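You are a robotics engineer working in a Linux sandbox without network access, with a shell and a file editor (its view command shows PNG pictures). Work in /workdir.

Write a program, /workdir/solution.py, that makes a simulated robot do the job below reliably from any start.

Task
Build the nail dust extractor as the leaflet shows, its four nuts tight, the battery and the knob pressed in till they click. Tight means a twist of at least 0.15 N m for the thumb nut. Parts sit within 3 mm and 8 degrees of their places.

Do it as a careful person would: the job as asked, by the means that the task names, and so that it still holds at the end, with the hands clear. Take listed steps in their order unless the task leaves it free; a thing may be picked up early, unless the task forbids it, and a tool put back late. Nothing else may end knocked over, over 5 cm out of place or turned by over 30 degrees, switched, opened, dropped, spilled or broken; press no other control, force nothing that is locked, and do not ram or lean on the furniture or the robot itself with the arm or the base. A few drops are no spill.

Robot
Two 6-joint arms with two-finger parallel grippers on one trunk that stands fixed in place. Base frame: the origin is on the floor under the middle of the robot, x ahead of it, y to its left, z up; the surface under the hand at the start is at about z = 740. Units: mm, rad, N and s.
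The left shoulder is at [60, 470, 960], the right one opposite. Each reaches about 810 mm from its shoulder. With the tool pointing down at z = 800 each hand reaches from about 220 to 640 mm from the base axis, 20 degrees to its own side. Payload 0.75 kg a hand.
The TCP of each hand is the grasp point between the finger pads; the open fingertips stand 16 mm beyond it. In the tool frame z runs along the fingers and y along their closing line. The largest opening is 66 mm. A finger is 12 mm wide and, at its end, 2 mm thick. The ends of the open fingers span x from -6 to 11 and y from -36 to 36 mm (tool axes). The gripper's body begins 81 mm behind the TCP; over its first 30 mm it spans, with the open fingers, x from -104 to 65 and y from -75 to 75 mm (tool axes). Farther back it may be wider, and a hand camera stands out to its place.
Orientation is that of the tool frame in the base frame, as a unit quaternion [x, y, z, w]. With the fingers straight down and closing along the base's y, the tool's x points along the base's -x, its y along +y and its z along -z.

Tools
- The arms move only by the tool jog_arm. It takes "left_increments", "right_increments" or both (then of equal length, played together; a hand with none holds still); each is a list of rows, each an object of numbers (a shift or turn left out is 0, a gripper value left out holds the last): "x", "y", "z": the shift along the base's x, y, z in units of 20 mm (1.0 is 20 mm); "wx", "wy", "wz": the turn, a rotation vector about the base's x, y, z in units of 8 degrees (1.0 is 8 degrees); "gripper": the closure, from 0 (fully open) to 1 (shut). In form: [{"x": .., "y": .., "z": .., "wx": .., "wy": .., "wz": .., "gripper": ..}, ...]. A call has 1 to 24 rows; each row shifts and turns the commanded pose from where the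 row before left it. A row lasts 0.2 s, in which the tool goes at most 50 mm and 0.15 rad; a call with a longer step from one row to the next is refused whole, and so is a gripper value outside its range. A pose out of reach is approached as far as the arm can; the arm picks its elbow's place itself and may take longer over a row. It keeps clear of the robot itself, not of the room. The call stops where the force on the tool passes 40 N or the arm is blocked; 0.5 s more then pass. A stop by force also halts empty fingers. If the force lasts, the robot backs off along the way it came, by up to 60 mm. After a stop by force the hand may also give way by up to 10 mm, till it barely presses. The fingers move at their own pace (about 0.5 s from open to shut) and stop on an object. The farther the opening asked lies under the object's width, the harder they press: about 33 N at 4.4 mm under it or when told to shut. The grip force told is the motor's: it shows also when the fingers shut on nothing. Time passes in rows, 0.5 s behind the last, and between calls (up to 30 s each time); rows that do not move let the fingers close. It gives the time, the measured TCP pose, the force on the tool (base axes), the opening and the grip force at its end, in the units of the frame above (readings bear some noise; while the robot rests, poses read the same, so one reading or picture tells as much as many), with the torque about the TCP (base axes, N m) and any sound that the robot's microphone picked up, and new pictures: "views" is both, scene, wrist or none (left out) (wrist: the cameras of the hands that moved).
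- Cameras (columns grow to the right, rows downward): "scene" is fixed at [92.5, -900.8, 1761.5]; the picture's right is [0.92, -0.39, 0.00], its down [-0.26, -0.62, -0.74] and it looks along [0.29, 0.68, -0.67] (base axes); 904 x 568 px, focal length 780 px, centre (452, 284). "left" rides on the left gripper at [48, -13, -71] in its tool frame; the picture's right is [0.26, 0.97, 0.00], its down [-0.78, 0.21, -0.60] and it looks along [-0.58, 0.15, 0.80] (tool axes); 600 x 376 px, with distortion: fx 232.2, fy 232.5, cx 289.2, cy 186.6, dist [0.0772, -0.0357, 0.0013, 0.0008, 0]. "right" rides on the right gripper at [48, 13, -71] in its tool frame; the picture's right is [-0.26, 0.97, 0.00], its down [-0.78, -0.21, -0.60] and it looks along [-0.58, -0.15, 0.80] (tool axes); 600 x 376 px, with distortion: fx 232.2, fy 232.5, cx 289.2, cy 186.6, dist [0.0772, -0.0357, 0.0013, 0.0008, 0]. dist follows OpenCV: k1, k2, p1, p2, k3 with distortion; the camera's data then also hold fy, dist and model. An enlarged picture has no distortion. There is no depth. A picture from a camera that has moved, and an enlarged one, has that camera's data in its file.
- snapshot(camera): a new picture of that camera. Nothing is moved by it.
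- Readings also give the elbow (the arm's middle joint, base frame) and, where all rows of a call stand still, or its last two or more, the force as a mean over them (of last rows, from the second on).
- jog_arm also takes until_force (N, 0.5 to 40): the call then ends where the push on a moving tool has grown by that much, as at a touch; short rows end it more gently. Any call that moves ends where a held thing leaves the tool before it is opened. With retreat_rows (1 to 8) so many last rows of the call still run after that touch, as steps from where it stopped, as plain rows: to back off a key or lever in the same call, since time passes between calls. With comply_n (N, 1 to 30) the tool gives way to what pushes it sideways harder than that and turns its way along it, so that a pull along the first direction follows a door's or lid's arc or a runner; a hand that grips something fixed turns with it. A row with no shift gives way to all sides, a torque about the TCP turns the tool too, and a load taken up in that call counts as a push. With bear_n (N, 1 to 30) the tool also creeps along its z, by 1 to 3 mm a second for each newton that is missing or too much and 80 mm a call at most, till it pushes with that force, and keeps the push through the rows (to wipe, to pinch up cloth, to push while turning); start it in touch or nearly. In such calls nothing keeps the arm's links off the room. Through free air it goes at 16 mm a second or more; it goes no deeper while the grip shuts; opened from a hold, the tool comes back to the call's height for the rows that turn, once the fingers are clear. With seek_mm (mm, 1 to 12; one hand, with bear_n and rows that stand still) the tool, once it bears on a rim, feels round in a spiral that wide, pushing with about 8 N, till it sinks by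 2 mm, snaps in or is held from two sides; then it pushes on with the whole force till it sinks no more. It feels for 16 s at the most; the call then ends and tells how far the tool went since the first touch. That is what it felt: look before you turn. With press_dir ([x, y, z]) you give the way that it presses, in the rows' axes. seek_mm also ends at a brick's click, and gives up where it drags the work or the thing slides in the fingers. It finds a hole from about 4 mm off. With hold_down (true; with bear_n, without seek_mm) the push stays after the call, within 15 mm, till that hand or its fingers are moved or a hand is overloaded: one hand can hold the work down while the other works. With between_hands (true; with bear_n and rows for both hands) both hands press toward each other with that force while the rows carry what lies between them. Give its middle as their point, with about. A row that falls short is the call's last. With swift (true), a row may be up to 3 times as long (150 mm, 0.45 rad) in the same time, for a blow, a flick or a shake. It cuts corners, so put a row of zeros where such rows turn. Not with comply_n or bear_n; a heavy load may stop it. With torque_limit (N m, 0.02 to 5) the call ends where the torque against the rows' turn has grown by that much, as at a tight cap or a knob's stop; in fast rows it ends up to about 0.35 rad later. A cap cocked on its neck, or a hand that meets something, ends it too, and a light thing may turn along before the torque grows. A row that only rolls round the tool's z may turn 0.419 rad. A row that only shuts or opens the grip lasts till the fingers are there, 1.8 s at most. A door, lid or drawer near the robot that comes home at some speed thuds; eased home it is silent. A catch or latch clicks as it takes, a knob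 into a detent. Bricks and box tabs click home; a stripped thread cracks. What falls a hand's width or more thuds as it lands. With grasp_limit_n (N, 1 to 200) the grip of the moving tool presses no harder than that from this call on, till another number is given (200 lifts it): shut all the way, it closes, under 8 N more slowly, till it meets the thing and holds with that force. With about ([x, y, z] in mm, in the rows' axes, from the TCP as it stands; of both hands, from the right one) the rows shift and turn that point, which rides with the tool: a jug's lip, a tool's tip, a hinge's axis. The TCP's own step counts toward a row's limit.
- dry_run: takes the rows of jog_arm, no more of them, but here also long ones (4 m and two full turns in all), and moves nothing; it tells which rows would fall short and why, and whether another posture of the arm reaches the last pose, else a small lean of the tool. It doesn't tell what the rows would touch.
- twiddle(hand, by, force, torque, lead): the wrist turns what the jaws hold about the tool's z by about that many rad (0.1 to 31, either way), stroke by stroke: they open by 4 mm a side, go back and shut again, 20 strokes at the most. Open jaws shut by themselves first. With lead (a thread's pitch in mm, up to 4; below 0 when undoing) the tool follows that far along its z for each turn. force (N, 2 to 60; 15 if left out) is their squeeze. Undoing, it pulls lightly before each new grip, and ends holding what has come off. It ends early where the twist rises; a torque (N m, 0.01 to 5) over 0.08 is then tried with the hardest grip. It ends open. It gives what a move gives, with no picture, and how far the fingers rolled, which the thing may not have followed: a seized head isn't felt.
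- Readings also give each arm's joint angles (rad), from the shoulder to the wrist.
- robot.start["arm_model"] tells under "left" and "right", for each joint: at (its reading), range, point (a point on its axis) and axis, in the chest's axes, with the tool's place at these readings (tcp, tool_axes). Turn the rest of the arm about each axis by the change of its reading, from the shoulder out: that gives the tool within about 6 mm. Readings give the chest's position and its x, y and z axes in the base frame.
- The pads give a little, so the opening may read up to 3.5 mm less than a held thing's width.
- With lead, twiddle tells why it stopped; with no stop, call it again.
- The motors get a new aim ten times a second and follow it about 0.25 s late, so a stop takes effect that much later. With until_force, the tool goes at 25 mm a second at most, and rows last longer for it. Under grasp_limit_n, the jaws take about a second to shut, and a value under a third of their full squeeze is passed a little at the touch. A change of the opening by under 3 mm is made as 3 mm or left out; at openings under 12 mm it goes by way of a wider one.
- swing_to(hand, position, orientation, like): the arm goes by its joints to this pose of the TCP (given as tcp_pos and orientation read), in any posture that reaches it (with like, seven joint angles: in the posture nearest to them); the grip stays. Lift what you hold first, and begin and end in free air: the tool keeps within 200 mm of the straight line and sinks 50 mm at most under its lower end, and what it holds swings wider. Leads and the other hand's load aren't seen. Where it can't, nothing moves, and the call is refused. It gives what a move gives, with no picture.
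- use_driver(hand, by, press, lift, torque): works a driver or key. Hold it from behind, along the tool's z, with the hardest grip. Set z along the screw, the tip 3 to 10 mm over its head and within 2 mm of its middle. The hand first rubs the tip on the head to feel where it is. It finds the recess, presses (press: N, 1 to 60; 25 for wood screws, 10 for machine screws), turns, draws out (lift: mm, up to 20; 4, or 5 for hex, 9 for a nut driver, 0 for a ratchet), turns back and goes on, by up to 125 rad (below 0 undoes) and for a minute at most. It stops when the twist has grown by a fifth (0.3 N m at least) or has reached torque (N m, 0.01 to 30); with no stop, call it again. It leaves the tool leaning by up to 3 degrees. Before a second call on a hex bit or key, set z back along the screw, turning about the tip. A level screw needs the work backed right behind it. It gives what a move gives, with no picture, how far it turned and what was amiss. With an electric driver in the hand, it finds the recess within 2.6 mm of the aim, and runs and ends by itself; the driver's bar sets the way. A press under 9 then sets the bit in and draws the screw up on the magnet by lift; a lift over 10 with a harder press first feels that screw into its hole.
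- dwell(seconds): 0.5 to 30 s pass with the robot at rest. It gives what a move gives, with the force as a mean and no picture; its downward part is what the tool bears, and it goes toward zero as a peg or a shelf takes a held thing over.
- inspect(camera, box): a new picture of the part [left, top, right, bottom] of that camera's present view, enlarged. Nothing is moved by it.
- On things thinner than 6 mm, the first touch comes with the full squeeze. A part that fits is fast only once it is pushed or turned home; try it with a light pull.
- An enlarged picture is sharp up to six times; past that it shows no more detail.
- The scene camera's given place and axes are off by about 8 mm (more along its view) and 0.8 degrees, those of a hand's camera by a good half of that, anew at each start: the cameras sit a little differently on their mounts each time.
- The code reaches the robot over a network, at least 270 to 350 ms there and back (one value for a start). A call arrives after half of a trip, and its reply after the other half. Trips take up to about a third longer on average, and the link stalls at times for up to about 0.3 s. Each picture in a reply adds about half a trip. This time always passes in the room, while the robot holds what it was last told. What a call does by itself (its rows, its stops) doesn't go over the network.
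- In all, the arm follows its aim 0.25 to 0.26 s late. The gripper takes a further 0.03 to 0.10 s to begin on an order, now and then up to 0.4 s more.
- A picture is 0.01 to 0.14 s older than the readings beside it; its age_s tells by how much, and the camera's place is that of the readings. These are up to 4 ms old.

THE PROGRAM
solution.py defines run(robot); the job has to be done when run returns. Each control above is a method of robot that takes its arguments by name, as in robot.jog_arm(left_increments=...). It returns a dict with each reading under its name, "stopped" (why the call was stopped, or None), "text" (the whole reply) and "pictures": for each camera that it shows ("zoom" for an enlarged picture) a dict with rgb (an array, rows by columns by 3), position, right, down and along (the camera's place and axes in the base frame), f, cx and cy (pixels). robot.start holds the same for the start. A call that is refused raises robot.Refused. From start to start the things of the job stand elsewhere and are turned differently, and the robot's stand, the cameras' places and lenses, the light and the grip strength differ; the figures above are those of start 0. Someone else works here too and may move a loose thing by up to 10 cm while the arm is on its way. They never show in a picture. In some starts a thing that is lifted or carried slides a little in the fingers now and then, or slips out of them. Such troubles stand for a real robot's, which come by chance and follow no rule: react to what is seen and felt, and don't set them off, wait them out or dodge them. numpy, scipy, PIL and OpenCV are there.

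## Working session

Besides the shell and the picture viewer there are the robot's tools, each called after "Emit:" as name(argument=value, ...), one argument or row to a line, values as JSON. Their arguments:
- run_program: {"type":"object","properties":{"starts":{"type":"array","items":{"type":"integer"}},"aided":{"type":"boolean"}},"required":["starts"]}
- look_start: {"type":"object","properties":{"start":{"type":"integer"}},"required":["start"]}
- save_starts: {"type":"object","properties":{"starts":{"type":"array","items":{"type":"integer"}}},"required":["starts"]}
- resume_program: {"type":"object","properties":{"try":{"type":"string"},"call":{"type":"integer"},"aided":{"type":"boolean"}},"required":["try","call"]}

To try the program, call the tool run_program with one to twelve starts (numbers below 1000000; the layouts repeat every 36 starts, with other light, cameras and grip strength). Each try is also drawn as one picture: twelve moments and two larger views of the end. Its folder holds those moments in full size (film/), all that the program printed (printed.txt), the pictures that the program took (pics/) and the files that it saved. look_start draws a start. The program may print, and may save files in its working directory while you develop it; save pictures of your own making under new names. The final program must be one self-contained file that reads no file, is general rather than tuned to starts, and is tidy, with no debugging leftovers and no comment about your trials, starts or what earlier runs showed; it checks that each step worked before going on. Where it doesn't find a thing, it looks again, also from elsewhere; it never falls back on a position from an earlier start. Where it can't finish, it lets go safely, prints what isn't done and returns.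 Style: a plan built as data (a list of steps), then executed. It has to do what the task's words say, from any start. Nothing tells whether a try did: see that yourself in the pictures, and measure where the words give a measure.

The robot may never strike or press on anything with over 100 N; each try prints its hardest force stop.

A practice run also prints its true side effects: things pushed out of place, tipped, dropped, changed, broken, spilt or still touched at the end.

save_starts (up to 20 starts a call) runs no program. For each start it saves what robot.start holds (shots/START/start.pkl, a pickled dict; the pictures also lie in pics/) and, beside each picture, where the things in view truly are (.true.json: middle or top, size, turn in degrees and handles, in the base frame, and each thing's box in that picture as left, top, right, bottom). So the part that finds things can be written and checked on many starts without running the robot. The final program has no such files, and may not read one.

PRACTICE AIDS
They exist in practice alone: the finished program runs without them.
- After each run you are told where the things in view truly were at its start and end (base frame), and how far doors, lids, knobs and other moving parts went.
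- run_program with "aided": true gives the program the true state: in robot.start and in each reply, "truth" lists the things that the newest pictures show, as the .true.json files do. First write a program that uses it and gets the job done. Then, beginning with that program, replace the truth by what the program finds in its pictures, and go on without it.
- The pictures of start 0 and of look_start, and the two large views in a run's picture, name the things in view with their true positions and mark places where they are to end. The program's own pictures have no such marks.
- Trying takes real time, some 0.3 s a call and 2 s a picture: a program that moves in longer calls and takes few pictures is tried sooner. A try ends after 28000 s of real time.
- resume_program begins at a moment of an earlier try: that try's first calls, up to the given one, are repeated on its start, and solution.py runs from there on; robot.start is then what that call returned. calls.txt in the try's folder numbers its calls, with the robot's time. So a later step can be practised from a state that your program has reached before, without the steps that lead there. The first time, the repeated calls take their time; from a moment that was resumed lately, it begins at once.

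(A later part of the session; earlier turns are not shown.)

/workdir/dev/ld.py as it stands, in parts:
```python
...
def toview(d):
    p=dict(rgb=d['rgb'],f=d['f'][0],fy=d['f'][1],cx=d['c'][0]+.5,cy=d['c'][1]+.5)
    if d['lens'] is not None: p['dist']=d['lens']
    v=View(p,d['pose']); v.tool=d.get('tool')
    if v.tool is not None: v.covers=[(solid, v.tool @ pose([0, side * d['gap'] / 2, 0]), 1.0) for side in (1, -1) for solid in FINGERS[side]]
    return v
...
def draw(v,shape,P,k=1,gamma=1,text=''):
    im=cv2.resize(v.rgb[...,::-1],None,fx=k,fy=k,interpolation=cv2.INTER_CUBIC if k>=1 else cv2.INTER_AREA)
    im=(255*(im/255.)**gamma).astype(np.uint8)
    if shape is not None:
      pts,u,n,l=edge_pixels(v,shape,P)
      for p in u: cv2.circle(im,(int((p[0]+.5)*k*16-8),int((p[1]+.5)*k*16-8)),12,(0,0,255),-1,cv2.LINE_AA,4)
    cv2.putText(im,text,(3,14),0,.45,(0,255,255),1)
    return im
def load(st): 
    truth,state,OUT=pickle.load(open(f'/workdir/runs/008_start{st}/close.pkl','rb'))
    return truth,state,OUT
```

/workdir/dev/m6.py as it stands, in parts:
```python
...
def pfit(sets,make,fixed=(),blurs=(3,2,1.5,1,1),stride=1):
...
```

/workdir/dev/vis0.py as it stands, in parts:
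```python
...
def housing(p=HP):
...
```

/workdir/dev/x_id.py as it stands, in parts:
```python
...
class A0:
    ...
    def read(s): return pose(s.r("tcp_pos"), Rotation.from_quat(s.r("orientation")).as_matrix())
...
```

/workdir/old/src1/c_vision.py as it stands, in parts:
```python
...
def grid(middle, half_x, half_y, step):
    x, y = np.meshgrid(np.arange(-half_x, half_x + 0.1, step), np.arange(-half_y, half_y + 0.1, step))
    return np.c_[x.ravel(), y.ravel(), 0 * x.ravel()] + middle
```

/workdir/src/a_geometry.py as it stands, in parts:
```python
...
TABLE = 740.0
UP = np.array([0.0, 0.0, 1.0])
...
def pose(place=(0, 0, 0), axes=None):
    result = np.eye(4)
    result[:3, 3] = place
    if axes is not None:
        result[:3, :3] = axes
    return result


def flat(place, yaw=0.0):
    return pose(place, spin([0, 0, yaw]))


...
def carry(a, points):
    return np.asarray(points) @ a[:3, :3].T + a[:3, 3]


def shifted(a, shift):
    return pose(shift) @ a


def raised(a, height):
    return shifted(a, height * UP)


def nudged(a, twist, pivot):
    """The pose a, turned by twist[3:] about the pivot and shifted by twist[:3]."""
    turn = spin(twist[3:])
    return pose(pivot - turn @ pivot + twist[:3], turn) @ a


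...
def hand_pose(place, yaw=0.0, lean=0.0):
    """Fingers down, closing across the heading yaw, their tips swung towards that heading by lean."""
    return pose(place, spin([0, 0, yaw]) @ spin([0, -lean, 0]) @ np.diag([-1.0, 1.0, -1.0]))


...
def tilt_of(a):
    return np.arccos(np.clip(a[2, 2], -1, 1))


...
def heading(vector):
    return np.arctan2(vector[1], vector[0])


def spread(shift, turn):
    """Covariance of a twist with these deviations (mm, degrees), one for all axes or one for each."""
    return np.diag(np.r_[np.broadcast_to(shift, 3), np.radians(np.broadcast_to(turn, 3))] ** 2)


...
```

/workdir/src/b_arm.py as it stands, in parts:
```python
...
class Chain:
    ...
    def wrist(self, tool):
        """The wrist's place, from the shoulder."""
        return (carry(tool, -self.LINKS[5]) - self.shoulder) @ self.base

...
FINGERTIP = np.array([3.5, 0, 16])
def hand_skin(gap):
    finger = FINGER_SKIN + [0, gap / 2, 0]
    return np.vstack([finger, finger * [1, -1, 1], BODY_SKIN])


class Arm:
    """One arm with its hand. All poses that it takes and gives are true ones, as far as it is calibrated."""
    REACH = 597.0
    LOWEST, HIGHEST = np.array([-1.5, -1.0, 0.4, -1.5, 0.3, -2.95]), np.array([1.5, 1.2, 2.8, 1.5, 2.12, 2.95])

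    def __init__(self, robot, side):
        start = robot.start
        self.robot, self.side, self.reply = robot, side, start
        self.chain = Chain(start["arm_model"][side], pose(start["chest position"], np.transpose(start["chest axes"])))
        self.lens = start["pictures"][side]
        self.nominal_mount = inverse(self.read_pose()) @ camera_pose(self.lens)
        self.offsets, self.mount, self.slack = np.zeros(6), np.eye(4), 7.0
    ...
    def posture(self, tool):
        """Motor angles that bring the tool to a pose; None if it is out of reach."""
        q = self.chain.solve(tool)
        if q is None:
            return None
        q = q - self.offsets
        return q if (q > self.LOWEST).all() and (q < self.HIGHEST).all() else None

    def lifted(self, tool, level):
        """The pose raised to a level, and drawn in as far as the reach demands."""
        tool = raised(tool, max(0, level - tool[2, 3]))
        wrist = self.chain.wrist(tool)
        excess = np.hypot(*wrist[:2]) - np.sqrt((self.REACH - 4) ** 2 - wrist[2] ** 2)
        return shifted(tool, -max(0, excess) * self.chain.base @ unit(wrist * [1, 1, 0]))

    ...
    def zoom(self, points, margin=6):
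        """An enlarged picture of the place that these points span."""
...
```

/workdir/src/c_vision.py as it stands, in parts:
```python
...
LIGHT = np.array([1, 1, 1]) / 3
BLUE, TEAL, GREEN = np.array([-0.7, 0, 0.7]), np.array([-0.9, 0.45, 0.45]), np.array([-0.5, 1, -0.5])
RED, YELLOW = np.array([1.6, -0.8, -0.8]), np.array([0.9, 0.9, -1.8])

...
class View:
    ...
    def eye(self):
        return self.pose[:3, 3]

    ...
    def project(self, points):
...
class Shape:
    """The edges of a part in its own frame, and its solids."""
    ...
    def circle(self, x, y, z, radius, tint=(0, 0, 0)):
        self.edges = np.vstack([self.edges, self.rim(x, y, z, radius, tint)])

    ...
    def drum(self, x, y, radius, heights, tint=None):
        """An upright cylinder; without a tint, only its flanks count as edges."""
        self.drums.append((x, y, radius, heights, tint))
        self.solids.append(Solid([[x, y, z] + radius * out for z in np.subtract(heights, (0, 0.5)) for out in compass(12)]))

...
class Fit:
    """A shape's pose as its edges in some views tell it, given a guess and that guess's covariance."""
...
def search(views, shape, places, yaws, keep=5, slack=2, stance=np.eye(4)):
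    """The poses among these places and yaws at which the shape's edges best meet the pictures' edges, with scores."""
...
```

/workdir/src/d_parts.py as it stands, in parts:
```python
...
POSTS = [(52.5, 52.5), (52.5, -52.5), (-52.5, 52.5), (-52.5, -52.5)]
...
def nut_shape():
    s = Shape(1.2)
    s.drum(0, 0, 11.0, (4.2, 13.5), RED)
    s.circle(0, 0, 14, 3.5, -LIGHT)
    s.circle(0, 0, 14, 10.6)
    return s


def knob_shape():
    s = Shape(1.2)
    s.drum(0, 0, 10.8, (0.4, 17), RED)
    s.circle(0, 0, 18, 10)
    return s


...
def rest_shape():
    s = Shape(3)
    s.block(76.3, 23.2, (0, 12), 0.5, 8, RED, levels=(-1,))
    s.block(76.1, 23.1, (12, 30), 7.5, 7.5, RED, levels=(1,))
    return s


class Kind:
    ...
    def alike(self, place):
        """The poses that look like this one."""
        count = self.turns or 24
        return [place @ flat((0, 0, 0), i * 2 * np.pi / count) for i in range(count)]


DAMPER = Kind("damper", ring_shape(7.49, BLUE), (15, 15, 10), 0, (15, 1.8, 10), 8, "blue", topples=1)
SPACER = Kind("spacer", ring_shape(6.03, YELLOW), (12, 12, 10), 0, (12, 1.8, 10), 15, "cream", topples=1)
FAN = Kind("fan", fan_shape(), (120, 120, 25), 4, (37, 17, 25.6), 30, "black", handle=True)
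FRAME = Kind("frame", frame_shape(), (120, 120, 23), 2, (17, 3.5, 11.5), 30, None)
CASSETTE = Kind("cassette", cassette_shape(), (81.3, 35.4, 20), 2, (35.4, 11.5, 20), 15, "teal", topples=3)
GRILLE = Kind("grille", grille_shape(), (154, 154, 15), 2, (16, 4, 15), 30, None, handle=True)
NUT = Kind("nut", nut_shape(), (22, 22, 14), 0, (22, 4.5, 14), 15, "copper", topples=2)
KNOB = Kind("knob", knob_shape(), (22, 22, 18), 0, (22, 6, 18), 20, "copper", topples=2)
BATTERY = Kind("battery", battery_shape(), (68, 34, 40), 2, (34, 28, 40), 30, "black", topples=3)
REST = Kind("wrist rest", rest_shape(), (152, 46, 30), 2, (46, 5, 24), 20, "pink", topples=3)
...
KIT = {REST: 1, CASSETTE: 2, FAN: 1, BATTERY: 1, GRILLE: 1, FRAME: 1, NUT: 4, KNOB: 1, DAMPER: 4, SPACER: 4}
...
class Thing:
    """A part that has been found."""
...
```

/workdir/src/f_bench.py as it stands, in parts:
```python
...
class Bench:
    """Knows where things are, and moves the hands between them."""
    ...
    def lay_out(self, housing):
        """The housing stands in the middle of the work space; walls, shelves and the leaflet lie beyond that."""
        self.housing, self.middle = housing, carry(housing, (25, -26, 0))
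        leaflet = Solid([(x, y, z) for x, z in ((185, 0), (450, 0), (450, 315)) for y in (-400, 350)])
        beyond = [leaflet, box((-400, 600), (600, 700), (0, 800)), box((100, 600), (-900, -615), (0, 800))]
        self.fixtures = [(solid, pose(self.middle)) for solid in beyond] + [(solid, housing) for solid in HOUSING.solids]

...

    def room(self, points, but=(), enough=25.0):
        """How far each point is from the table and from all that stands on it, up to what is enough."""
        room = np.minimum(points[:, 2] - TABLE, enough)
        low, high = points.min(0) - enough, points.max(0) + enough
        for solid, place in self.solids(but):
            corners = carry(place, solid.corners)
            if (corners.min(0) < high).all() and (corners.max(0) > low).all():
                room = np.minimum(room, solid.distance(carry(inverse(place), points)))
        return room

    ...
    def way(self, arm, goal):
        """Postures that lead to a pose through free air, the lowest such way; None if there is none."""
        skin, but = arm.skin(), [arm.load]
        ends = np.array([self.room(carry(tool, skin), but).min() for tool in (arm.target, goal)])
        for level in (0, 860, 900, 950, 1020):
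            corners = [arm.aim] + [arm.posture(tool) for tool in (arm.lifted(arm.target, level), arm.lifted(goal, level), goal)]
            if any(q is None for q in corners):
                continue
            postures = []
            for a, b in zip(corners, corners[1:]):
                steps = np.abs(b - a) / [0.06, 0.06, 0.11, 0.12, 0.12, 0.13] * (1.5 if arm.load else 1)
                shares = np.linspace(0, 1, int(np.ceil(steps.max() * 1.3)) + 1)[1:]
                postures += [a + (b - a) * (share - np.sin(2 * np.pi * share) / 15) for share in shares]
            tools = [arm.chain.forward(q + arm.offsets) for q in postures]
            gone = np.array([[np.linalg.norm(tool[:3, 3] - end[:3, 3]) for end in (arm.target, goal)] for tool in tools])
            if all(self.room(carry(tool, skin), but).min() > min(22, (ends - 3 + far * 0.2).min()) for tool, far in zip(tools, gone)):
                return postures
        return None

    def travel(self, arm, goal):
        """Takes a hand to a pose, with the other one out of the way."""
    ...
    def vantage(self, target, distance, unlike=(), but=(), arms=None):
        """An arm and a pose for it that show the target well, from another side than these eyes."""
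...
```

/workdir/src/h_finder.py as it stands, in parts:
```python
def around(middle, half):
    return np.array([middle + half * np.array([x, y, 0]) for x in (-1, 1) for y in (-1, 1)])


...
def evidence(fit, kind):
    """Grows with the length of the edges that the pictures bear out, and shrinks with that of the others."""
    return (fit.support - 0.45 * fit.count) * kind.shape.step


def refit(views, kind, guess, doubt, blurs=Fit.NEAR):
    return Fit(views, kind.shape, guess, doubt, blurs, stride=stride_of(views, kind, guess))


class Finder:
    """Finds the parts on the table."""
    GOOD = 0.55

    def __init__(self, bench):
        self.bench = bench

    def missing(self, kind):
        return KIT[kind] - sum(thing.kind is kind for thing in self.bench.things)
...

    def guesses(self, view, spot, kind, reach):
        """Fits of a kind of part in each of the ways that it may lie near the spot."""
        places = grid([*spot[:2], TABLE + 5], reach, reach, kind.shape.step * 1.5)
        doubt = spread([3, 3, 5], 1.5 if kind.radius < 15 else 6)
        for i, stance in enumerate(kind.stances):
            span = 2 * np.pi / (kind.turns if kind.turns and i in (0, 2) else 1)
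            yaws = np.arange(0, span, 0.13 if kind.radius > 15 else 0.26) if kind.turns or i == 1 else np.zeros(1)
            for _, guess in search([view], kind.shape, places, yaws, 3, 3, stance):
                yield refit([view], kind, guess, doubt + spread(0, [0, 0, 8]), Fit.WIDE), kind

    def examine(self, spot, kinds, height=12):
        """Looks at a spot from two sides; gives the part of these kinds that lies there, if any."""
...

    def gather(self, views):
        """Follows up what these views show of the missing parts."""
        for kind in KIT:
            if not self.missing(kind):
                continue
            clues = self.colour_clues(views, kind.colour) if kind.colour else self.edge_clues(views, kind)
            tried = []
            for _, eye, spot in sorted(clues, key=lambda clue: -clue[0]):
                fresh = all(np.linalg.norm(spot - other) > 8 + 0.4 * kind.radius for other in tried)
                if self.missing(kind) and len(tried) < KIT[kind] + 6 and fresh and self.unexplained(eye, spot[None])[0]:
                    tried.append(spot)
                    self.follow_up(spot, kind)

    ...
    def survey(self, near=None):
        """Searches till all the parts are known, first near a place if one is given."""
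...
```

View /workdir/out/m1.png

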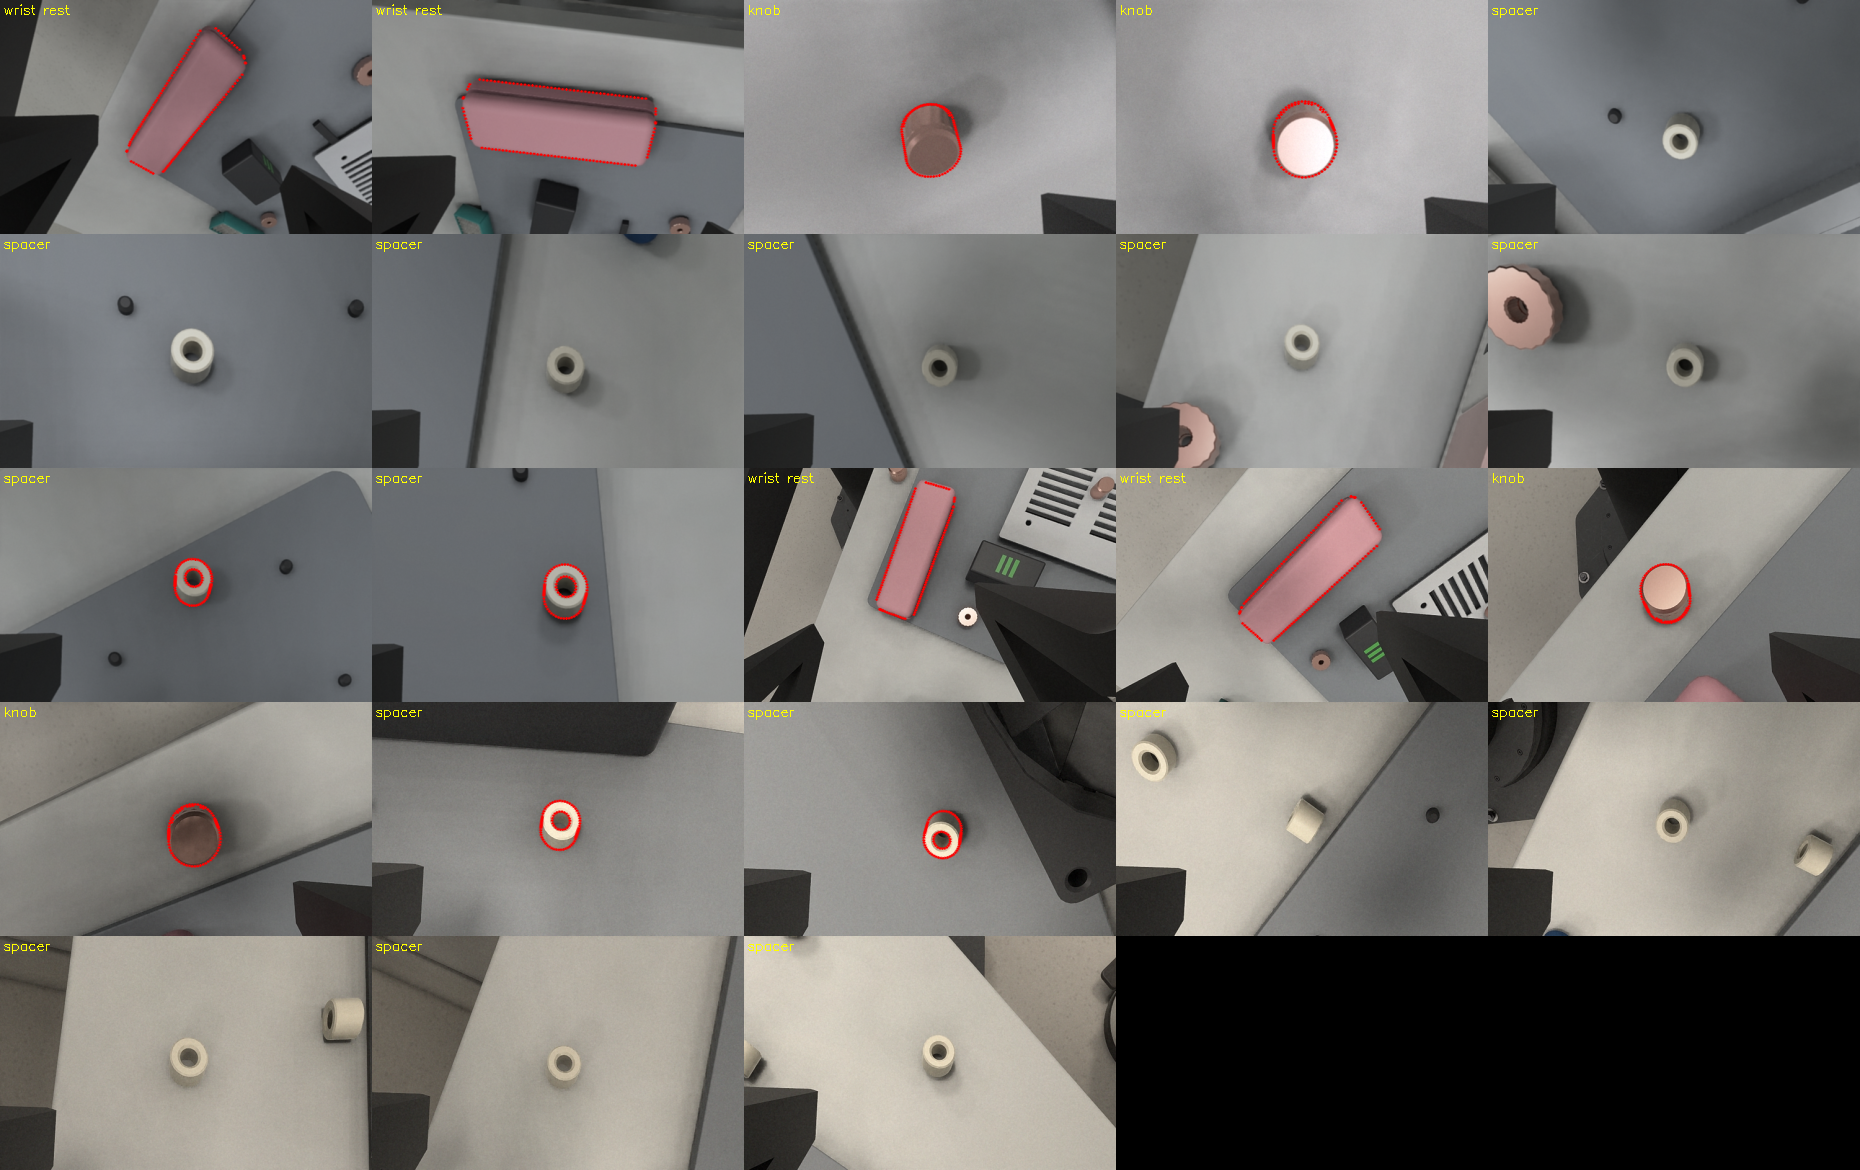

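```bash
cd /workdir && cat > dev/s4.py <<'E'
exec(open('/workdir/dev/m6.py').read().split("if __name__")[0])
ims=[];sets=[]
for run in ('011_start13','011_start32'):
    truth,state,H,V,EX=pickle.load(open(f'/workdir/runs/{run}/survey.pkl','rb'))
    for e in EX:
        if e['result'] and e['result'][0]=='knob':
            p=e['result'][1][:3,3]; VV=[toview(d) for d in e['views']]; sets.append((VV,flat([p[0],p[1],740])))
def knob(r=10.5,z0=.4,z1=15.5,r2=10.0,h=16):
    s=Shape(1.2); s.drum(0,0,r,(z0,z1),RED); s.circle(0,0,h,r2); return s
S,Ps=pfit(sets,knob,(),(6,4,3,2,2,1.5,1.5,1,1),1.5)
for (VV,_),P in zip(sets,Ps):
    for v in VV:
        u=v.project(P[:3,3]+[0,0,8]).astype(int)*3
        for sh in (None,S): ims.append(draw(v,sh,P,3,.7)[u[1]-220:u[1]+220,u[0]-220:u[0]+220])
tile(ims,4,'out/m1.png')
E
python dev/s4.py
```

```text
knob q 0.84 [('0.1', np.float64(741.7)), ('0.5', np.float64(739.2))] r=10.96(0.06) z0=0.95(0.59) z1=15.59(0.58) r2=10.99(0.06) h=15.58(0.56) shifts 0.14
```

View /workdir/out/m1.png

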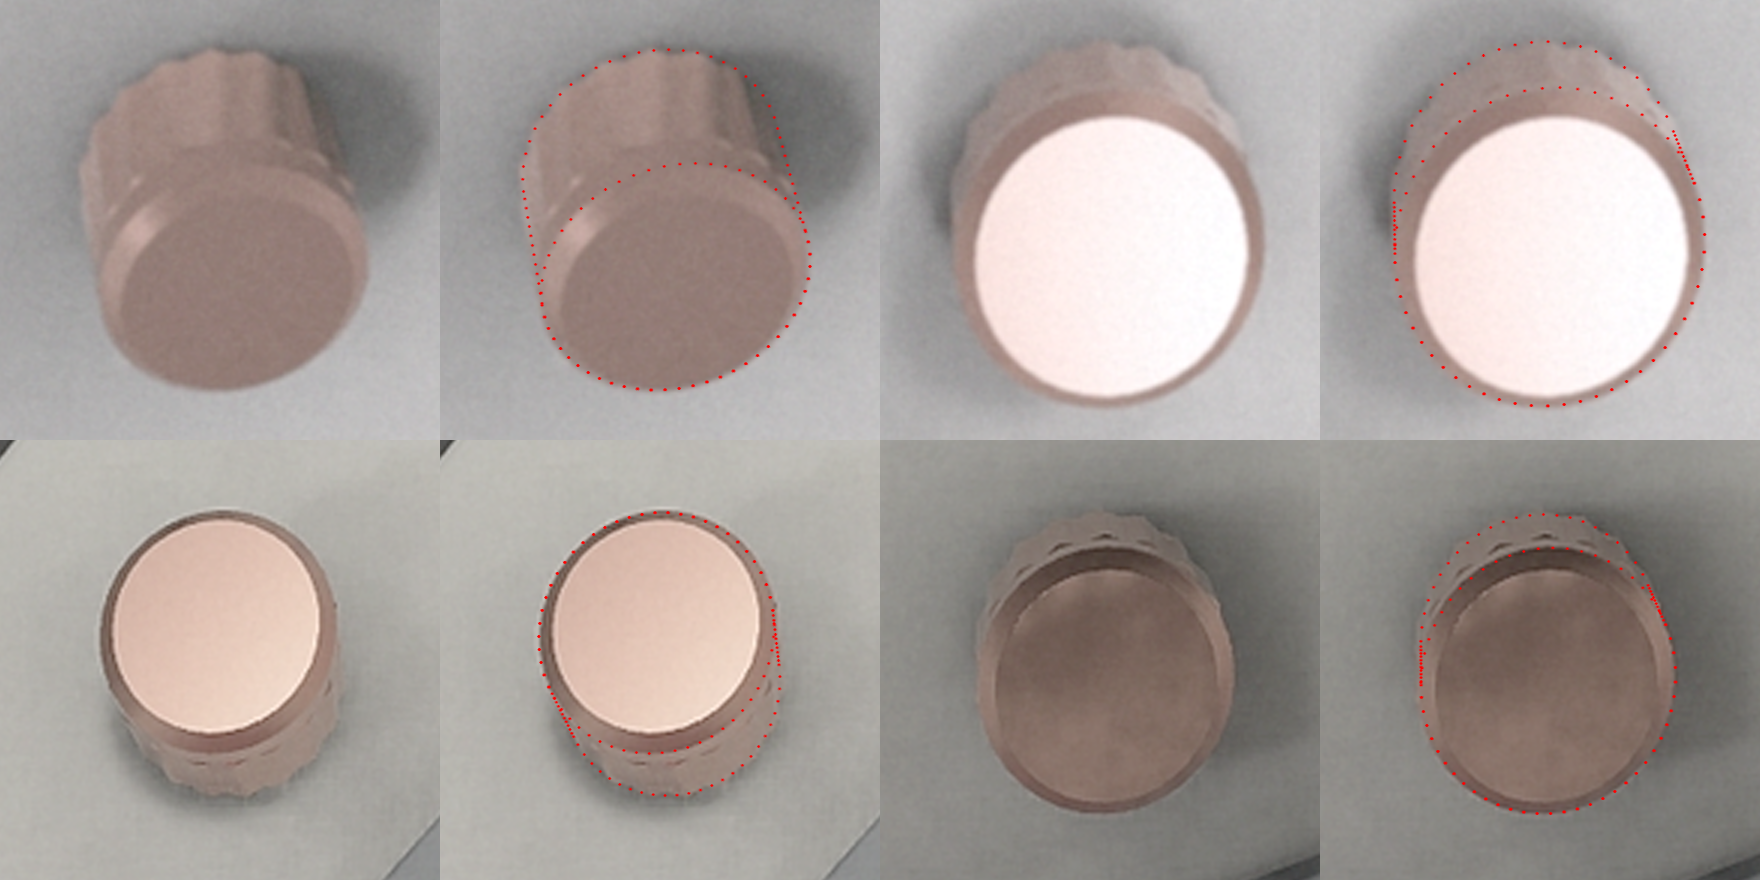

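```bash
cd /workdir && python - <<'E'
s=open('src/d_parts.py').read()
s=s.replace('''    s.drum(0, 0, 10.8, (0.4, 17), RED)
    s.circle(0, 0, 18, 10)
''','''    s.drum(0, 0, 10.97, (0, 14.6), RED)
    s.circle(0, 0, 16, 9.6)
    s.circle(0, 0, 0, 3.3, -LIGHT)
''')
s=s.replace('''    s.circle(0, 0, 14, 10.6)
''','''    s.circle(0, 0, 14, 10.6)
    s.circle(0, 0, 0, 3.3, -LIGHT)
''')
s=s.replace('''RED, levels=(1,))
''','''RED, levels=(1,))
    for x in (50, -50):
        s.circle(x, 0, 0, 4.6, -LIGHT)
''')
s=s.replace('(22, 22, 18), 0, (22, 6, 18)','(22, 22, 16), 0, (22, 5, 14.6)')
open('src/d_parts.py','w').write(s)
s=open('src/c_vision.py').read()
s=s.replace('np.array([0.9, 0.9, -1.8])','np.array([2.0, 2.0, -4.0])')
open('src/c_vision.py','w').write(s)

s=open('src/h_finder.py').read()
a=s.index('    def guesses(self'); b=s.index('    def gather(self')
s=s[:a]+'''    def examine(self, spot, kinds):
        """Looks at a spot from two sides; gives the part of these kinds that lies there, if any."""
        radius = max(kind.radius for kind in kinds)
        first, arm = self.close_up(spot, radius, 18 + 0.45 * radius)
        rivals = rivals_at(first, spot, kinds, 10 + 0.45 * radius)
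        if not rivals:
            return None
        fit, kind = rivals[0]
        second, _ = self.close_up(carry(fit.pose, kind.middle), kind.radius, 22, [first.eye], [arm])
        fit, kind = verdict([first, second], rivals)
        return Thing(kind, fit.pose, fit.covariance) if fit.quality > self.GOOD else None

    def close_up(self, spot, radius, margin, unlike=(), arms=None, but=()):
        arm, tool = self.bench.vantage(spot, 165 + 1.9 * radius, unlike, but, arms)
        self.bench.travel(arm, tool)
        return arm.zoom(around(spot, radius + margin)), arm

'''+s[b:]
s=s.replace('''class Finder:''','''def rivals_at(view, spot, kinds, reach):
    """The best fits near a spot of these kinds of parts, in the ways that they may lie, each with its kind."""
    rivals = []
    for kind in kinds:
        places = grid([*spot[:2], TABLE + 5], reach, reach, kind.shape.step * 1.5)
        doubt = spread([3, 3, 5], [1.5, 1.5, 8] if kind.radius < 15 else [6, 6, 8])
        for i, stance in enumerate(kind.stances):
            span = 2 * np.pi / (kind.turns if kind.turns and i in (0, 2) else 1)
            yaws = np.arange(0, span, 0.13 if kind.turns else 0.26) if kind.turns or i == 1 else np.zeros(1)
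            fits = [refit([view], kind, guess, doubt, Fit.WIDE) for _, guess in search([view], kind.shape, places, yaws, 4, 3, stance)]
            rivals += [(fit, kind) for fit in sorted(fits, key=lambda fit: -evidence(fit, kind))[:2] if fit.quality > 0.38]
    return sorted(rivals, key=lambda rival: -evidence(*rival))[:8]


def settled(views, kind, guess):
    """The fit to several views; a level one, unless a tilted one is clearly better."""
    fit = refit(views, kind, guess, spread([4, 4, 6], 8), Fit.WIDE)
    middle, upright = carry(fit.pose, kind.middle), fit.pose[:3, np.abs(fit.pose[2, :3]).argmax()]
    if not kind.turns and abs(fit.pose[2, 2]) < 0.7:
        level = flat(middle, heading(fit.pose[:3, 2])) @ pose(axes=kind.stances[1][:3, :3]) @ pose(-kind.middle)
    else:
        level = nudged(fit.pose, np.r_[0, 0, 0, np.cross(upright * np.sign(upright[2]), UP)], middle)
    level = refit(views, kind, level, spread(3, [0.05, 0.05, 5]))
    return level if level.support > 0.96 * fit.support else fit


def verdict(views, rivals):
    """The rival that the views bear out best. A part is taken to stand upright unless they clearly tell otherwise."""
    def weight(rival):
        return evidence(*rival) * (1.0 if tilt_of(rival[0].pose) < 0.5 else 0.85)
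    return max(((settled(views, kind, fit.pose), kind) for fit, kind in rivals), key=weight)


class Finder:''')
open('src/h_finder.py','w').write(s)

s=open('src/b_arm.py').read()
s=s.replace('''    def lifted(self, tool, level):
        """The pose raised to a level, and drawn in as far as the reach demands."""''','''    def lifted(self, tool, level, reach):
        """The pose raised to a level, and drawn in till the wrist is within this reach."""''')
s=s.replace('np.sqrt((self.REACH - 4) ** 2 - wrist[2] ** 2)','np.sqrt(reach ** 2 - wrist[2] ** 2)')
s=s.replace('    REACH = 597.0\n','')
open('src/b_arm.py','w').write(s)
s=open('src/f_bench.py').read()
s=s.replace('''        for level in (0, 860, 900, 950, 1020):
            corners = [arm.aim] + [arm.posture(tool) for tool in (arm.lifted(arm.target, level), arm.lifted(goal, level), goal)]
            if any(q is None for q in corners):
                continue
''','''        for level, reach in ((0, 700), (860, 590), (900, 590), (950, 590), (900, 480), (980, 450)):
            over = [arm.posture(arm.lifted(tool, level, reach)) for tool in (arm.target, goal)] if level else []
            corners = [arm.aim, *over, arm.posture(goal)]
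            if any(q is None for q in corners):
                continue
''')
open('src/f_bench.py','w').write(s)
E
cat > dev/s5.py <<'E'
exec(open('/workdir/dev/ld.py').read())
import time
KN={k.name:k for k in KIT}; ims=[]
for run in sys.argv[2:]:
    truth,state,H,V,EX=pickle.load(open(f'/workdir/runs/{run}/survey.pkl','rb'))
    for e in EX:
        kinds=[KN[n] for n in e['kinds']]
        if not e['views'] or (sys.argv[1]!='all' and kinds[0].name not in sys.argv[1].split(',')): continue
        t0=time.time(); VV=[toview(d) for d in e['views']]; r=rivals_at(VV[0],e['spot'],kinds,10+.45*max(k.radius for k in kinds))
        if not r: print(kinds[0].name,'none'); continue
        S=sorted([(settled(VV,k,f.pose),k) for f,k in r],key=lambda x:-evidence(*x)); f,k=verdict(VV,r)
        others=[(kk.name,int(np.degrees(tilt_of(ff.pose))),int(evidence(ff,kk))) for ff,kk in S if kk is not k or abs(tilt_of(ff.pose)-tilt_of(f.pose))>.5][:2]
        print(run[4:],k.name,len(VV),'q%.2f ev%d'%(f.quality,evidence(f,k)),carry(f.pose,k.middle).round(1),int(np.degrees(tilt_of(f.pose))),others,'%.1fs'%(time.time()-t0))
E
python dev/s5.py all 011_start13 011_start32
```

```text
start13 wrist rest 2 q0.86 ev306 [ 310.6 -138.   762.1] 0 [('wrist rest', 62, 239), ('wrist rest', 62, 238)] 2.2s
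start13 cassette 2 q0.81 ev253 [ 620.4 -223.9  757.4] 6 [('cassette', 173, 179), ('cassette', 173, 179)] 2.0s
start13 cassette 2 q0.79 ev249 [ 487.1 -245.3  756.9] 18 [('cassette', 176, 180), ('cassette', 176, 180)] 2.2s
start13 fan 2 q0.81 ev1071 [528.1 565.4 762.6] 0 [('battery', 89, -83), ('battery', 172, -98)] 3.3s
start13 battery 2 q0.60 ev119 [ 421.  -145.1  765.9] 89 [('battery', 162, 29), ('battery', 179, 24)] 2.3s
start13 grille 2 q0.83 ev2002 [550.3 -24.4 765.1] 0 [] 1.2s
start13 frame 2 q0.89 ev1055 [485.7 402.3 760.5] 0 [] 1.0s
start13 nut 2 q0.61 ev57 [ 505.  -197.3  756.5] 0 [('nut', 179, 35), ('nut', 179, 35)] 2.0s
start13 nut 2 q0.71 ev92 [424.9  -2.6 756.5] 0 [('nut', 179, 56), ('nut', 179, 56)] 2.0s
start13 knob 2 q0.73 ev91 [ 609.4 -319.1  750.9] 0 [('knob', 179, 41), ('knob', 179, 41)] 1.8s
start13 nut 2 q0.72 ev98 [265.6 100.4 747.1] 0 [('nut', 179, 69), ('nut', 179, 69)] 0.9s
start13 damper 2 q0.76 ev53 [308.5 292.9 744.9] 1 [] 0.6s
start13 damper 2 q0.75 ev51 [341.3 659.6 746.4] 0 [] 0.6s
start13 damper 2 q0.78 ev56 [287.4 677.9 746.6] 0 [] 0.6s
start13 damper 2 q0.63 ev31 [266.2 347.2 745.1] 0 [] 0.6s
start13 spacer 2 q0.62 ev27 [384.3 385.4 753.9] 0 [('spacer', 102, -18)] 0.6s
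start13 spacer 2 q0.62 ev27 [397.9 643.3 746.3] 0 [] 0.7s
start13 spacer 2 q0.61 ev25 [292.2 144.7 745.3] 0 [] 0.6s
start13 spacer 2 q0.76 ev48 [311.  542.2 755. ] 0 [] 0.6s
start32 wrist rest 2 q0.82 ev275 [ 343.6 -301.   762. ] 2 [('wrist rest', 179, 237), ('wrist rest', 179, 237)] 2.3s
start32 cassette 2 q0.77 ev227 [ 591.2 -363.5  761.6] 0 [('cassette', 176, 200), ('cassette', 176, 199)] 2.2s
start32 cassette 2 q0.75 ev224 [ 439.2 -495.3  753.1] 0 [('cassette', 179, 149), ('cassette', 179, 149)] 2.5s
start32 fan 2 q0.88 ev1294 [407.3 526.1 755.9] 3 [('battery', 167, -16), ('battery', 79, -48)] 3.4s
start32 battery 2 q0.68 ev177 [ 443.6 -288.1  770.7] 0 [('battery', 173, 119), ('battery', 173, 119)] 2.4s
start32 grille 2 q0.94 ev2578 [ 500.5 -172.1  765.4] 0 [] 1.3s
start32 frame 2 q0.87 ev1007 [550.2 326.5 758.3] 0 [] 1.1s
start32 knob 2 q0.72 ev89 [ 279.1 -210.8  748. ] 0 [('knob', 179, 37), ('knob', 179, 37)] 2.0s
start32 nut 2 q0.79 ev123 [311.8 -10.5 746.7] 0 [('nut', 179, 81), ('nut', 179, 81)] 1.1s
start32 nut 2 q0.64 ev68 [ 430.9 -346.4  756.2] 0 [('nut', 179, 29), ('nut', 179, 29)] 1.3s
start32 nut 2 q0.73 ev100 [291.5  43.9 746.7] 0 [('nut', 179, 65), ('nut', 179, 65)] 1.0s
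start32 nut 2 q0.72 ev96 [273.1 101.6 746.2] 0 [('nut', 179, 64), ('nut', 179, 64)] 1.3s
start32 damper 2 q0.84 ev54 [599.8 475.7 746.3] 93 [] 0.7s
start32 damper 2 q0.93 ev82 [ 261.9 -103.8  746. ] 0 [] 0.7s
start32 damper 2 q0.88 ev73 [274.8 214.  744.9] 0 [] 0.7s
start32 damper 2 q0.70 ev44 [287.2 161.3 744.4] 0 [] 0.7s
start32 spacer 2 q0.74 ev45 [454.2 448.  752.3] 0 [] 0.7s
start32 spacer 1 q0.63 ev12 [332.2 324.7 749.1] 91 [] 0.6s
start32 spacer 2 q0.72 ev42 [283.9 298.3 743.8] 0 [] 0.7s
start32 spacer 2 q0.57 ev19 [279.6 370.4 744. ] 0 [] 0.6s
```

```bash
cd /workdir
cat > src/i_planner.py <<'E'


# ---------------------------------------------------------------- grips

LEANS = np.radians(np.arange(-40, 51, 5))


def is_upright(place):
    return tilt_of(place) < 0.6


def grips_of(kind, place):
    """The tool poses in a part's frame by which it can be taken as it lies, and the widths that they hold."""
    axis = np.abs(place[2, :3]).argmax()
    up = np.eye(3)[axis] * np.sign(place[2, axis])
    along = np.eye(3)[2 if axis == 0 else 0]
    axes = np.column_stack([along, np.cross(up, along), up])
    extent = np.abs(axes.T) @ kind.size
    foot = pose(kind.middle - up * extent[2] / 2, axes)
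    if kind.handle and axis == 2:
        sides = [(yaw, kind.width) for yaw in np.arange(24) * np.pi / 12]
    else:
        sides = [(i * np.pi / 2, extent[1 - i % 2]) for i in range(4) if extent[1 - i % 2] < 50 and (kind.turns or i % 2 == 0)]
    if is_upright(place) and not kind.handle:
        sides = [(0, kind.width), (np.pi, kind.width)]
    grips, widths = [], []
    for (yaw, width), lean in itertools.product(sides, LEANS):
        tool = hand_pose((0, 0, 0), yaw, lean)
        corner = 5 * abs(np.sin(lean))
        if is_upright(place):
            tip = kind.lowest + corner
            middle = max(tip + 1.5, (kind.lowest + kind.highest) / 2)
        else:
            middle = extent[2] / 2
            tip = max(middle - 3.5 * np.cos(lean), 1.2 + corner)
        pad = FINGERTIP - UP * (middle - tip) / np.cos(lean)
        grips.append(foot @ shifted(tool, middle * UP - carry(tool, pad)))
        widths.append(width)
    return np.array(grips), np.array(widths)


def strain(arm, tools, rise):
    """How awkward each of these tool poses is for an arm; infinite where it plainly can't take them."""
    wrists = tools[..., :3, 3] - arm.chain.LINKS[5, 2] * tools[..., :3, 2] - arm.chain.shoulder
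    stretch = np.maximum(np.linalg.norm(wrists, axis=-1), np.linalg.norm(wrists + rise * UP, axis=-1))
    lean = np.arccos(np.clip(-tools[..., 2, 2], -1, 1))
    outwards = -(tools[..., :2, 0] * wrists[..., :2]).sum(-1) / np.linalg.norm(wrists[..., :2], axis=-1)
    cost = 2.5 * lean ** 2 + 0.8 * lean + 0.25 * (1 - outwards) + (np.maximum(stretch - 560, 0) / 45) ** 2
    return np.where((stretch < 600) & (lean < 0.96) & (np.abs(tools[..., 2, 1]) < 0.35), cost, np.inf)


class Carry:
    """One way to take a part somewhere: the arm, the grip, the width held, the opening before it, and the goal."""

    def __init__(self, arm, grip, width, opening, goal):
        self.arm, self.grip, self.width, self.opening, self.goal = arm, grip, width, opening, goal


class Planner:
    """Chooses arms and grips."""

    def __init__(self, bench):
        self.bench = bench
        self.known = {}

    def fits(self, arm, tool, gap, rise, but):
        """Whether the hand can come straight down to a pose from so far above it."""
        key = (arm.side, gap, rise, tool.round(2).tobytes())
        if key not in self.known:
            self.known[key] = all(arm.posture(raised(tool, height)) is not None for height in (0, rise, -3))
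            if self.known[key]:
                skin = hand_skin(gap)
                points, need = carry(tool, skin), np.clip(0.09 * (16 - skin[:, 2]) - 3, -3, 8)
                self.known[key] = (points[:, 2] - TABLE > need + 8 * (skin[:, 2] < -20)).all() and all(
                    (self.bench.room(points + height * UP, but, 12, -100) > np.maximum(need + 2, 0.7)).all()
                    for height in (0, 8, 20, 40))
        return self.known[key]

    def direct(self, thing, place, goals, rise, play=6, shun=()):
        """The easiest carry from a place to one of the goals; None if there is none.

        The fingers open by play at the goal. Before they close, they mustn't stand as in one of the shunned poses.
        """
        grips, widths = grips_of(thing.kind, place)
        takes, puts = place @ grips, np.array(goals)[:, None] @ grips
        costs = np.array([0.6 * strain(arm, takes, 40) + strain(arm, puts, rise) + 0.1 * (arm in self.bench.away)
                          for arm in self.bench.arms])
        for tool in shun:
            costs += 1.5 * (takes[:, :3, 1] @ tool[:3, 1]) ** 4
        for index in np.argsort(costs, axis=None)[:np.isfinite(costs).sum()]:
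            a, goal, grip = np.unravel_index(index, costs.shape)
            arm, width = self.bench.arms[a], widths[grip]
            opening = next((width + more for more in (13, 7) if self.fits(arm, takes[grip], width + more, 40, [thing])), None)
            if opening and self.fits(arm, puts[goal, grip], width + play, rise, [thing]):
                return Carry(arm, grips[grip], width, opening, goals[goal])
        return None
E
python - <<'E'
s=open('/workdir/src/f_bench.py').read()
s=s.replace('def room(self, points, but=(), enough=25.0):','def room(self, points, but=(), enough=25.0, ground=TABLE):').replace('points[:, 2] - TABLE, enough','points[:, 2] - ground, enough')
open('/workdir/src/f_bench.py','w').write(s)
E
cat > dev/p1.py <<'E'
exec(open('/workdir/dev/ld.py').read())
import json,time
NAMES={'fan damper':DAMPER,'frame spacer':SPACER,'extractor fan':FAN,'filter frame':FRAME,'filter cassette':CASSETTE,'extractor grille':GRILLE,'wrist rest':REST,'thumb nut':NUT}
def world(st):
    class R: start=pickle.load(open(f'/workdir/shots/{st}/start.pkl','rb'))
    T={}
    for f in glob.glob(f'/workdir/shots/{st}/pics/*.true.json'):
        for t in json.load(open(f))['things']: T[(t['name'],tuple(t['centre']))]=t
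    b=Bench(R)
    for t in T.values():
        c=np.array(t['centre'],float)
        if 'housing' in t['name']: b.lay_out(flat([c[0],c[1],740],np.radians(t['yaw']+90))@pose((-25,26,0)))
        else:
            k=NAMES[t['name']]; S=k.stances[1] if t['tilt']==90 else np.eye(4); z=c[2]-carry(S,k.middle)[2]
            b.things.append(Thing(k,flat([c[0],c[1],z],np.radians(t['yaw']+(0 if k is REST else 90)))@S,None))
    return b
SE=[(DAMPER,(x,y,70),0,40) for x,y in POSTS]+[(FAN,(0,0,18.5),0,90)]+[(SPACER,(x,y,70),0,40) for x,y in POSTS]+[(FRAME,(0,0,53.5),0,55),(CASSETTE,(0,26.7,55.5),0,50),(CASSETTE,(0,-26.7,55.5),0,50),(GRILLE,(0,0,76.5),0,35)]+[(NUT,(x,y,78),0,30) for x,y in POSTS]+[(KNOB,(-42,-108,48),0,30),(BATTERY,(59.5,-108,36),0,35),(REST,(105,0,77.7),np.pi/2,30)]
if __name__=='__main__':
  for st in range(36):
    b=world(st); out=[]; t0=time.time()
    for k,p,yaw,rise in SE:
        P=Planner(b); goal=b.housing@flat(p,yaw); goals=k.alike(goal)
        cand=[t for t in b.things if t.kind is k and not t.seated]
        th=cand[0] if cand else None
        c=th and is_upright(th.pose) and P.direct(th,th.pose,goals,rise); mark=''
        if not c:
            mark='*' if th else '?'
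            if not th: th=Thing(k,flat([0,0,0]),None); b.things.append(th)
            for x,y,yw in itertools.product((300,),(0,100,-100),(0,.8,1.6,2.4)):
                P.known={}; c=P.direct(th,flat([x-40,y,800],yw),goals,rise,play=3)
                if c: break
        if c:
            T=c.goal@c.grip; out.append('%s%s%s%d'%(k.name[0],mark,c.arm.side[0].upper(),round(np.degrees(np.arccos(-T[2,2].clip(-1,1))))))
        else: out.append(k.name[0]+'FAIL')
        th.pose=goal if k not in(DAMPER,SPACER) else raised(goal,-61.5 if k is DAMPER else -26.5); th.seated=True
    print(st,b.middle[:2].round(),' '.join(out),'%.0fs'%(time.time()-t0))
E
python dev/p1.py
```

```text
0 [511. 155.] dL0 dL10 dL0 dL0 fL0 sL20 sL10 sL0 sL0 fL0 c*L0 c*L0 g*L0 nL10 n?L10 n?L0 n?L0 k?L0 b?L20 wL25 0s
1 [460.   0.] dL5 dL25 dL0 d?R0 fL5 sL5 sR15 sL0 s?R0 fL5 c*L0 cR10 gR15 nL5 nR25 nR20 n?R0 k?R0 b?R5 w*L30 0s
2 [510.  50.] dL10 dL25 dL5 dL5 fL5 sL10 sL25 sL0 sL5 fL5 c*L0 cR40 gR30 n*L10 n?L25 n?L0 n?L5 k?R5 b?R25 w*L35 1s
3 [460.  50.] dL0 dL15 d*L0 dL0 fL0 sL0 sL15 sL0 sL0 fL0 c*L0 c*L0 gR25 nL0 n?L15 n?L0 n?L0 k?R0 b?R15 w*L20 1s
4 [460.  50.] dL0 dL15 dL0 dL0 fL0 sL0 sL15 sL0 sL0 fL0 c*L0 cR30 gR25 nL35 n?L15 n?L0 n?L0 k?R0 b?R15 w*L20 0s
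5 [506.  42.] dL10 dL25 dL0 d?L5 fL5 sL10 sL25 sL0 s?L5 fL5 c*L5 cR35 gR30 nL20 nR30 nL25 n?L5 k?R5 b?R25 w*L40 0s
6 [475.  -9.] dL10 dR15 dL0 dL10 fL10 sL10 sL25 sL5 sL10 fL10 cR30 cR15 gR15 nL10 n?R15 n?L0 n?R0 k?R0 b?R5 wR45 0s
7 [460.   0.] d*L5 dL25 dL0 dL10 fL5 sL5 sL25 sL0 sL10 fL5 cR30 cR10 gR15 n*L5 n?R15 n?L0 n?R0 k?R0 b?R5 wR45 1s
8 [469.  93.] dL0 dL10 dL0 d?L0 fL0 sL0 sL10 sL0 s*L0 fL0 c*L0 c*L0 gR35 nL0 nL10 n?L0 n?L0 k?L5 b?L25 w*L10 1s
9 [442.  97.] dL0 dL5 dL0 dL0 fL0 sL0 sL5 sL10 sL0 fL0 c*L0 c*L0 gR30 nL0 n?L5 n?L0 n?L0 k?L0 b?L15 w*L5 1s
10 [502.  -3.] dL30 dL15 d*R20 dL30 fL30 sL30 sL15 s*R20 sL30 fL40 cR20 cR30 gR20 nR5 n?L15 n?R20 n?L30 k?L20 b?L0 wR5 1s
11 [510.  50.] dL5 dL20 dL0 dL5 fL5 sL10 sL25 sL0 s?L5 fL5 c*L0 cR40 gR35 nL25 nR30 n?L0 n?L5 k?R5 b?R25 w*L35 0s
12 [513.  41.] dL10 dL25 dL0 dL10 fL10 sL10 sL25 sL0 sL10 fL10 c*L5 cR35 gR30 n*L10 n?L25 n?L0 n?L10 k?R5 b?R25 w*L40 0s
13 [460. 200.] dL0 dL0 dL0 dL0 fL0 sL0 sL0 sL0 sL0 fL0 c*L0 c*L0 gL30 nL0 n?L0 n?L0 n?L0 k?L0 b?L0 wL20 0s
14 [467.  -1.] dL5 dL25 dL0 dL10 fL10 sL10 sL25 sL0 sL10 fL10 c*L5 cR15 gR15 nL20 n?R15 n?L0 n?R0 k?R0 b?R5 wR45 0s
15 [460. 200.] dL0 dL0 dL0 dL0 fL0 sL0 sL0 sL0 sL0 fL0 c*L0 c*L0 gL15 nL0 n?L0 n?L0 n?L0 k?L0 b?L0 wL30 0s
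16 [505.  48.] dL5 dL20 d*L0 dL10 fL5 sL5 sL20 sL0 sL10 fL5 c*L0 cR35 gR30 nR50 n?L20 n?L0 n?L10 k?R5 b?R25 w*L30 0s
17 [429.   7.] dL0 dL15 dL0 d*R0 fL0 sL0 sL20 sL0 sL5 fL0 cR25 cR10 gR15 nL20 n?R10 n?L0 n?R0 k?R0 b?R0 wR35 0s
18 [504.  49.] dL5 dL20 dL0 d?L5 fL5 sL5 sL20 sL0 s?L5 fL5 c*L0 cR40 gR30 nL5 nL20 nL10 n?L5 k?R5 b?R25 w*L35 0s
19 [513.  45.] dL10 dL25 dL0 d?L5 fL15 sL10 sL25 sL0 sL5 fL10 c*L5 cR40 gR30 nL10 nL25 n?L0 n?L5 k?R5 b?R25 w*L45 0s
20 [454.  -8.] dL5 dL25 dL0 dL10 fL10 sL10 sL25 sL0 sL10 fL5 cR25 cR10 gR15 nL5 n?R10 n?L0 n?R0 k?R0 b?R5 wR40 1s
21 [516. 157.] dL0 dL10 dL0 dL0 fL0 sL0 sL10 sL0 sL0 fL0 c*L0 c*L0 g*L0 nL20 n?L10 n?L0 n?L0 k?L0 b?L20 w*L15 0s
22 [468.  94.] dL0 dL10 dL0 dL0 fL0 sL0 sL10 sL0 sL0 fL0 c*L0 c*L0 gR35 nL0 n?L10 n?L0 n?L0 k?L5 b?L25 w*L10 0s
23 [500.  38.] d*L10 dL25 dL5 dL5 fL5 sL5 sL25 s*L0 s?L5 fL5 c*L0 cR35 gR30 nR50 nL25 n?L0 n?L5 k?R0 b?R20 w*L35 0s
24 [451. 104.] dL10 dL5 dL0 dL0 fL0 sL0 sL5 sL0 sL0 fL0 c*L0 c*L0 gR35 nL0 n?L5 n?L0 n?L0 k?L0 b?L15 w*L5 1s
25 [487.   3.] dL10 d*R20 d*L0 dL10 fL10 sL10 sR20 sL0 sL10 fL10 cR40 c*L15 gR20 nR40 n?R20 n?L0 n?R5 k?R0 b?R10 w*L45 1s
26 [517.   9.] dL15 dL30 dL0 dL15 fL15 sL15 sL30 sL10 sR10 fL15 c*L10 cR25 gR25 nR45 n?R25 n?L0 n?R10 k?R0 b?R20 wFAIL 0s
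27 [472.  -9.] dL10 dL25 dL0 dR0 fL10 sL10 sL25 s*L0 sL10 fL10 c*L5 cR15 gR15 nL10 n?R15 n?L0 n?R0 k?R0 b?R5 wR45 0s
28 [510. 150.] dL0 dL10 dL0 dL0 fL10 sL15 sL10 sL0 sL0 fL0 c*L0 c*L0 g*L0 nL10 n?L10 n?L0 n?L0 k?L0 b?L20 w*L15 0s
29 [419.  52.] dL0 dL10 dL0 dL0 fL0 sL0 sL10 sL0 sL0 fL0 c*L0 cR20 gR20 nL0 n?L10 n?L0 n?L0 k?R0 b?R10 wR45 0s
30 [517.  45.] dL10 dL25 dL0 dL10 fL10 sL15 sL25 sL0 s?L10 fL10 c*L5 cR35 gR30 nL10 nR30 n?L0 n?L10 k?R5 b?R25 w*L40 0s
31 [462.  93.] dL0 dL10 dL0 dL15 fL0 sL0 sL10 sL0 s*L0 fL0 c*L0 cL20 gR35 nL0 n?L10 n?L0 n?L0 k?L5 b?L20 w*L10 1s
32 [460.  50.] d*L0 dL15 dL0 dR10 fL0 sL0 s*L15 sL0 sL0 fL0 c*L0 cR30 gR25 nL0 n?L15 n?L0 n?L0 k?R0 b?R15 w*L20 0s
33 [477.  -1.] dL10 dR15 dL0 dL15 fL10 sL10 sL25 sL0 sR0 fL10 cR45 cR15 gR20 nR35 n?R15 n?L0 n?R0 k?R0 b?R5 wR45 0s
34 [460. -11.] dL5 dL25 d*L0 dL10 fL10 sL5 sL25 sL0 sL10 fL10 cR25 cR10 gR15 nR30 n?R15 n?L0 n?R0 k?R0 b?R5 wR45 0s
35 [453.  -3.] dL5 dR15 d*L0 dR0 fL5 sL0 sL20 sL0 s?R0 fL5 cR25 cR10 gR15 nR30 nR15 n?L0 n?R0 k?R0 b?R5 wR40 1s
```

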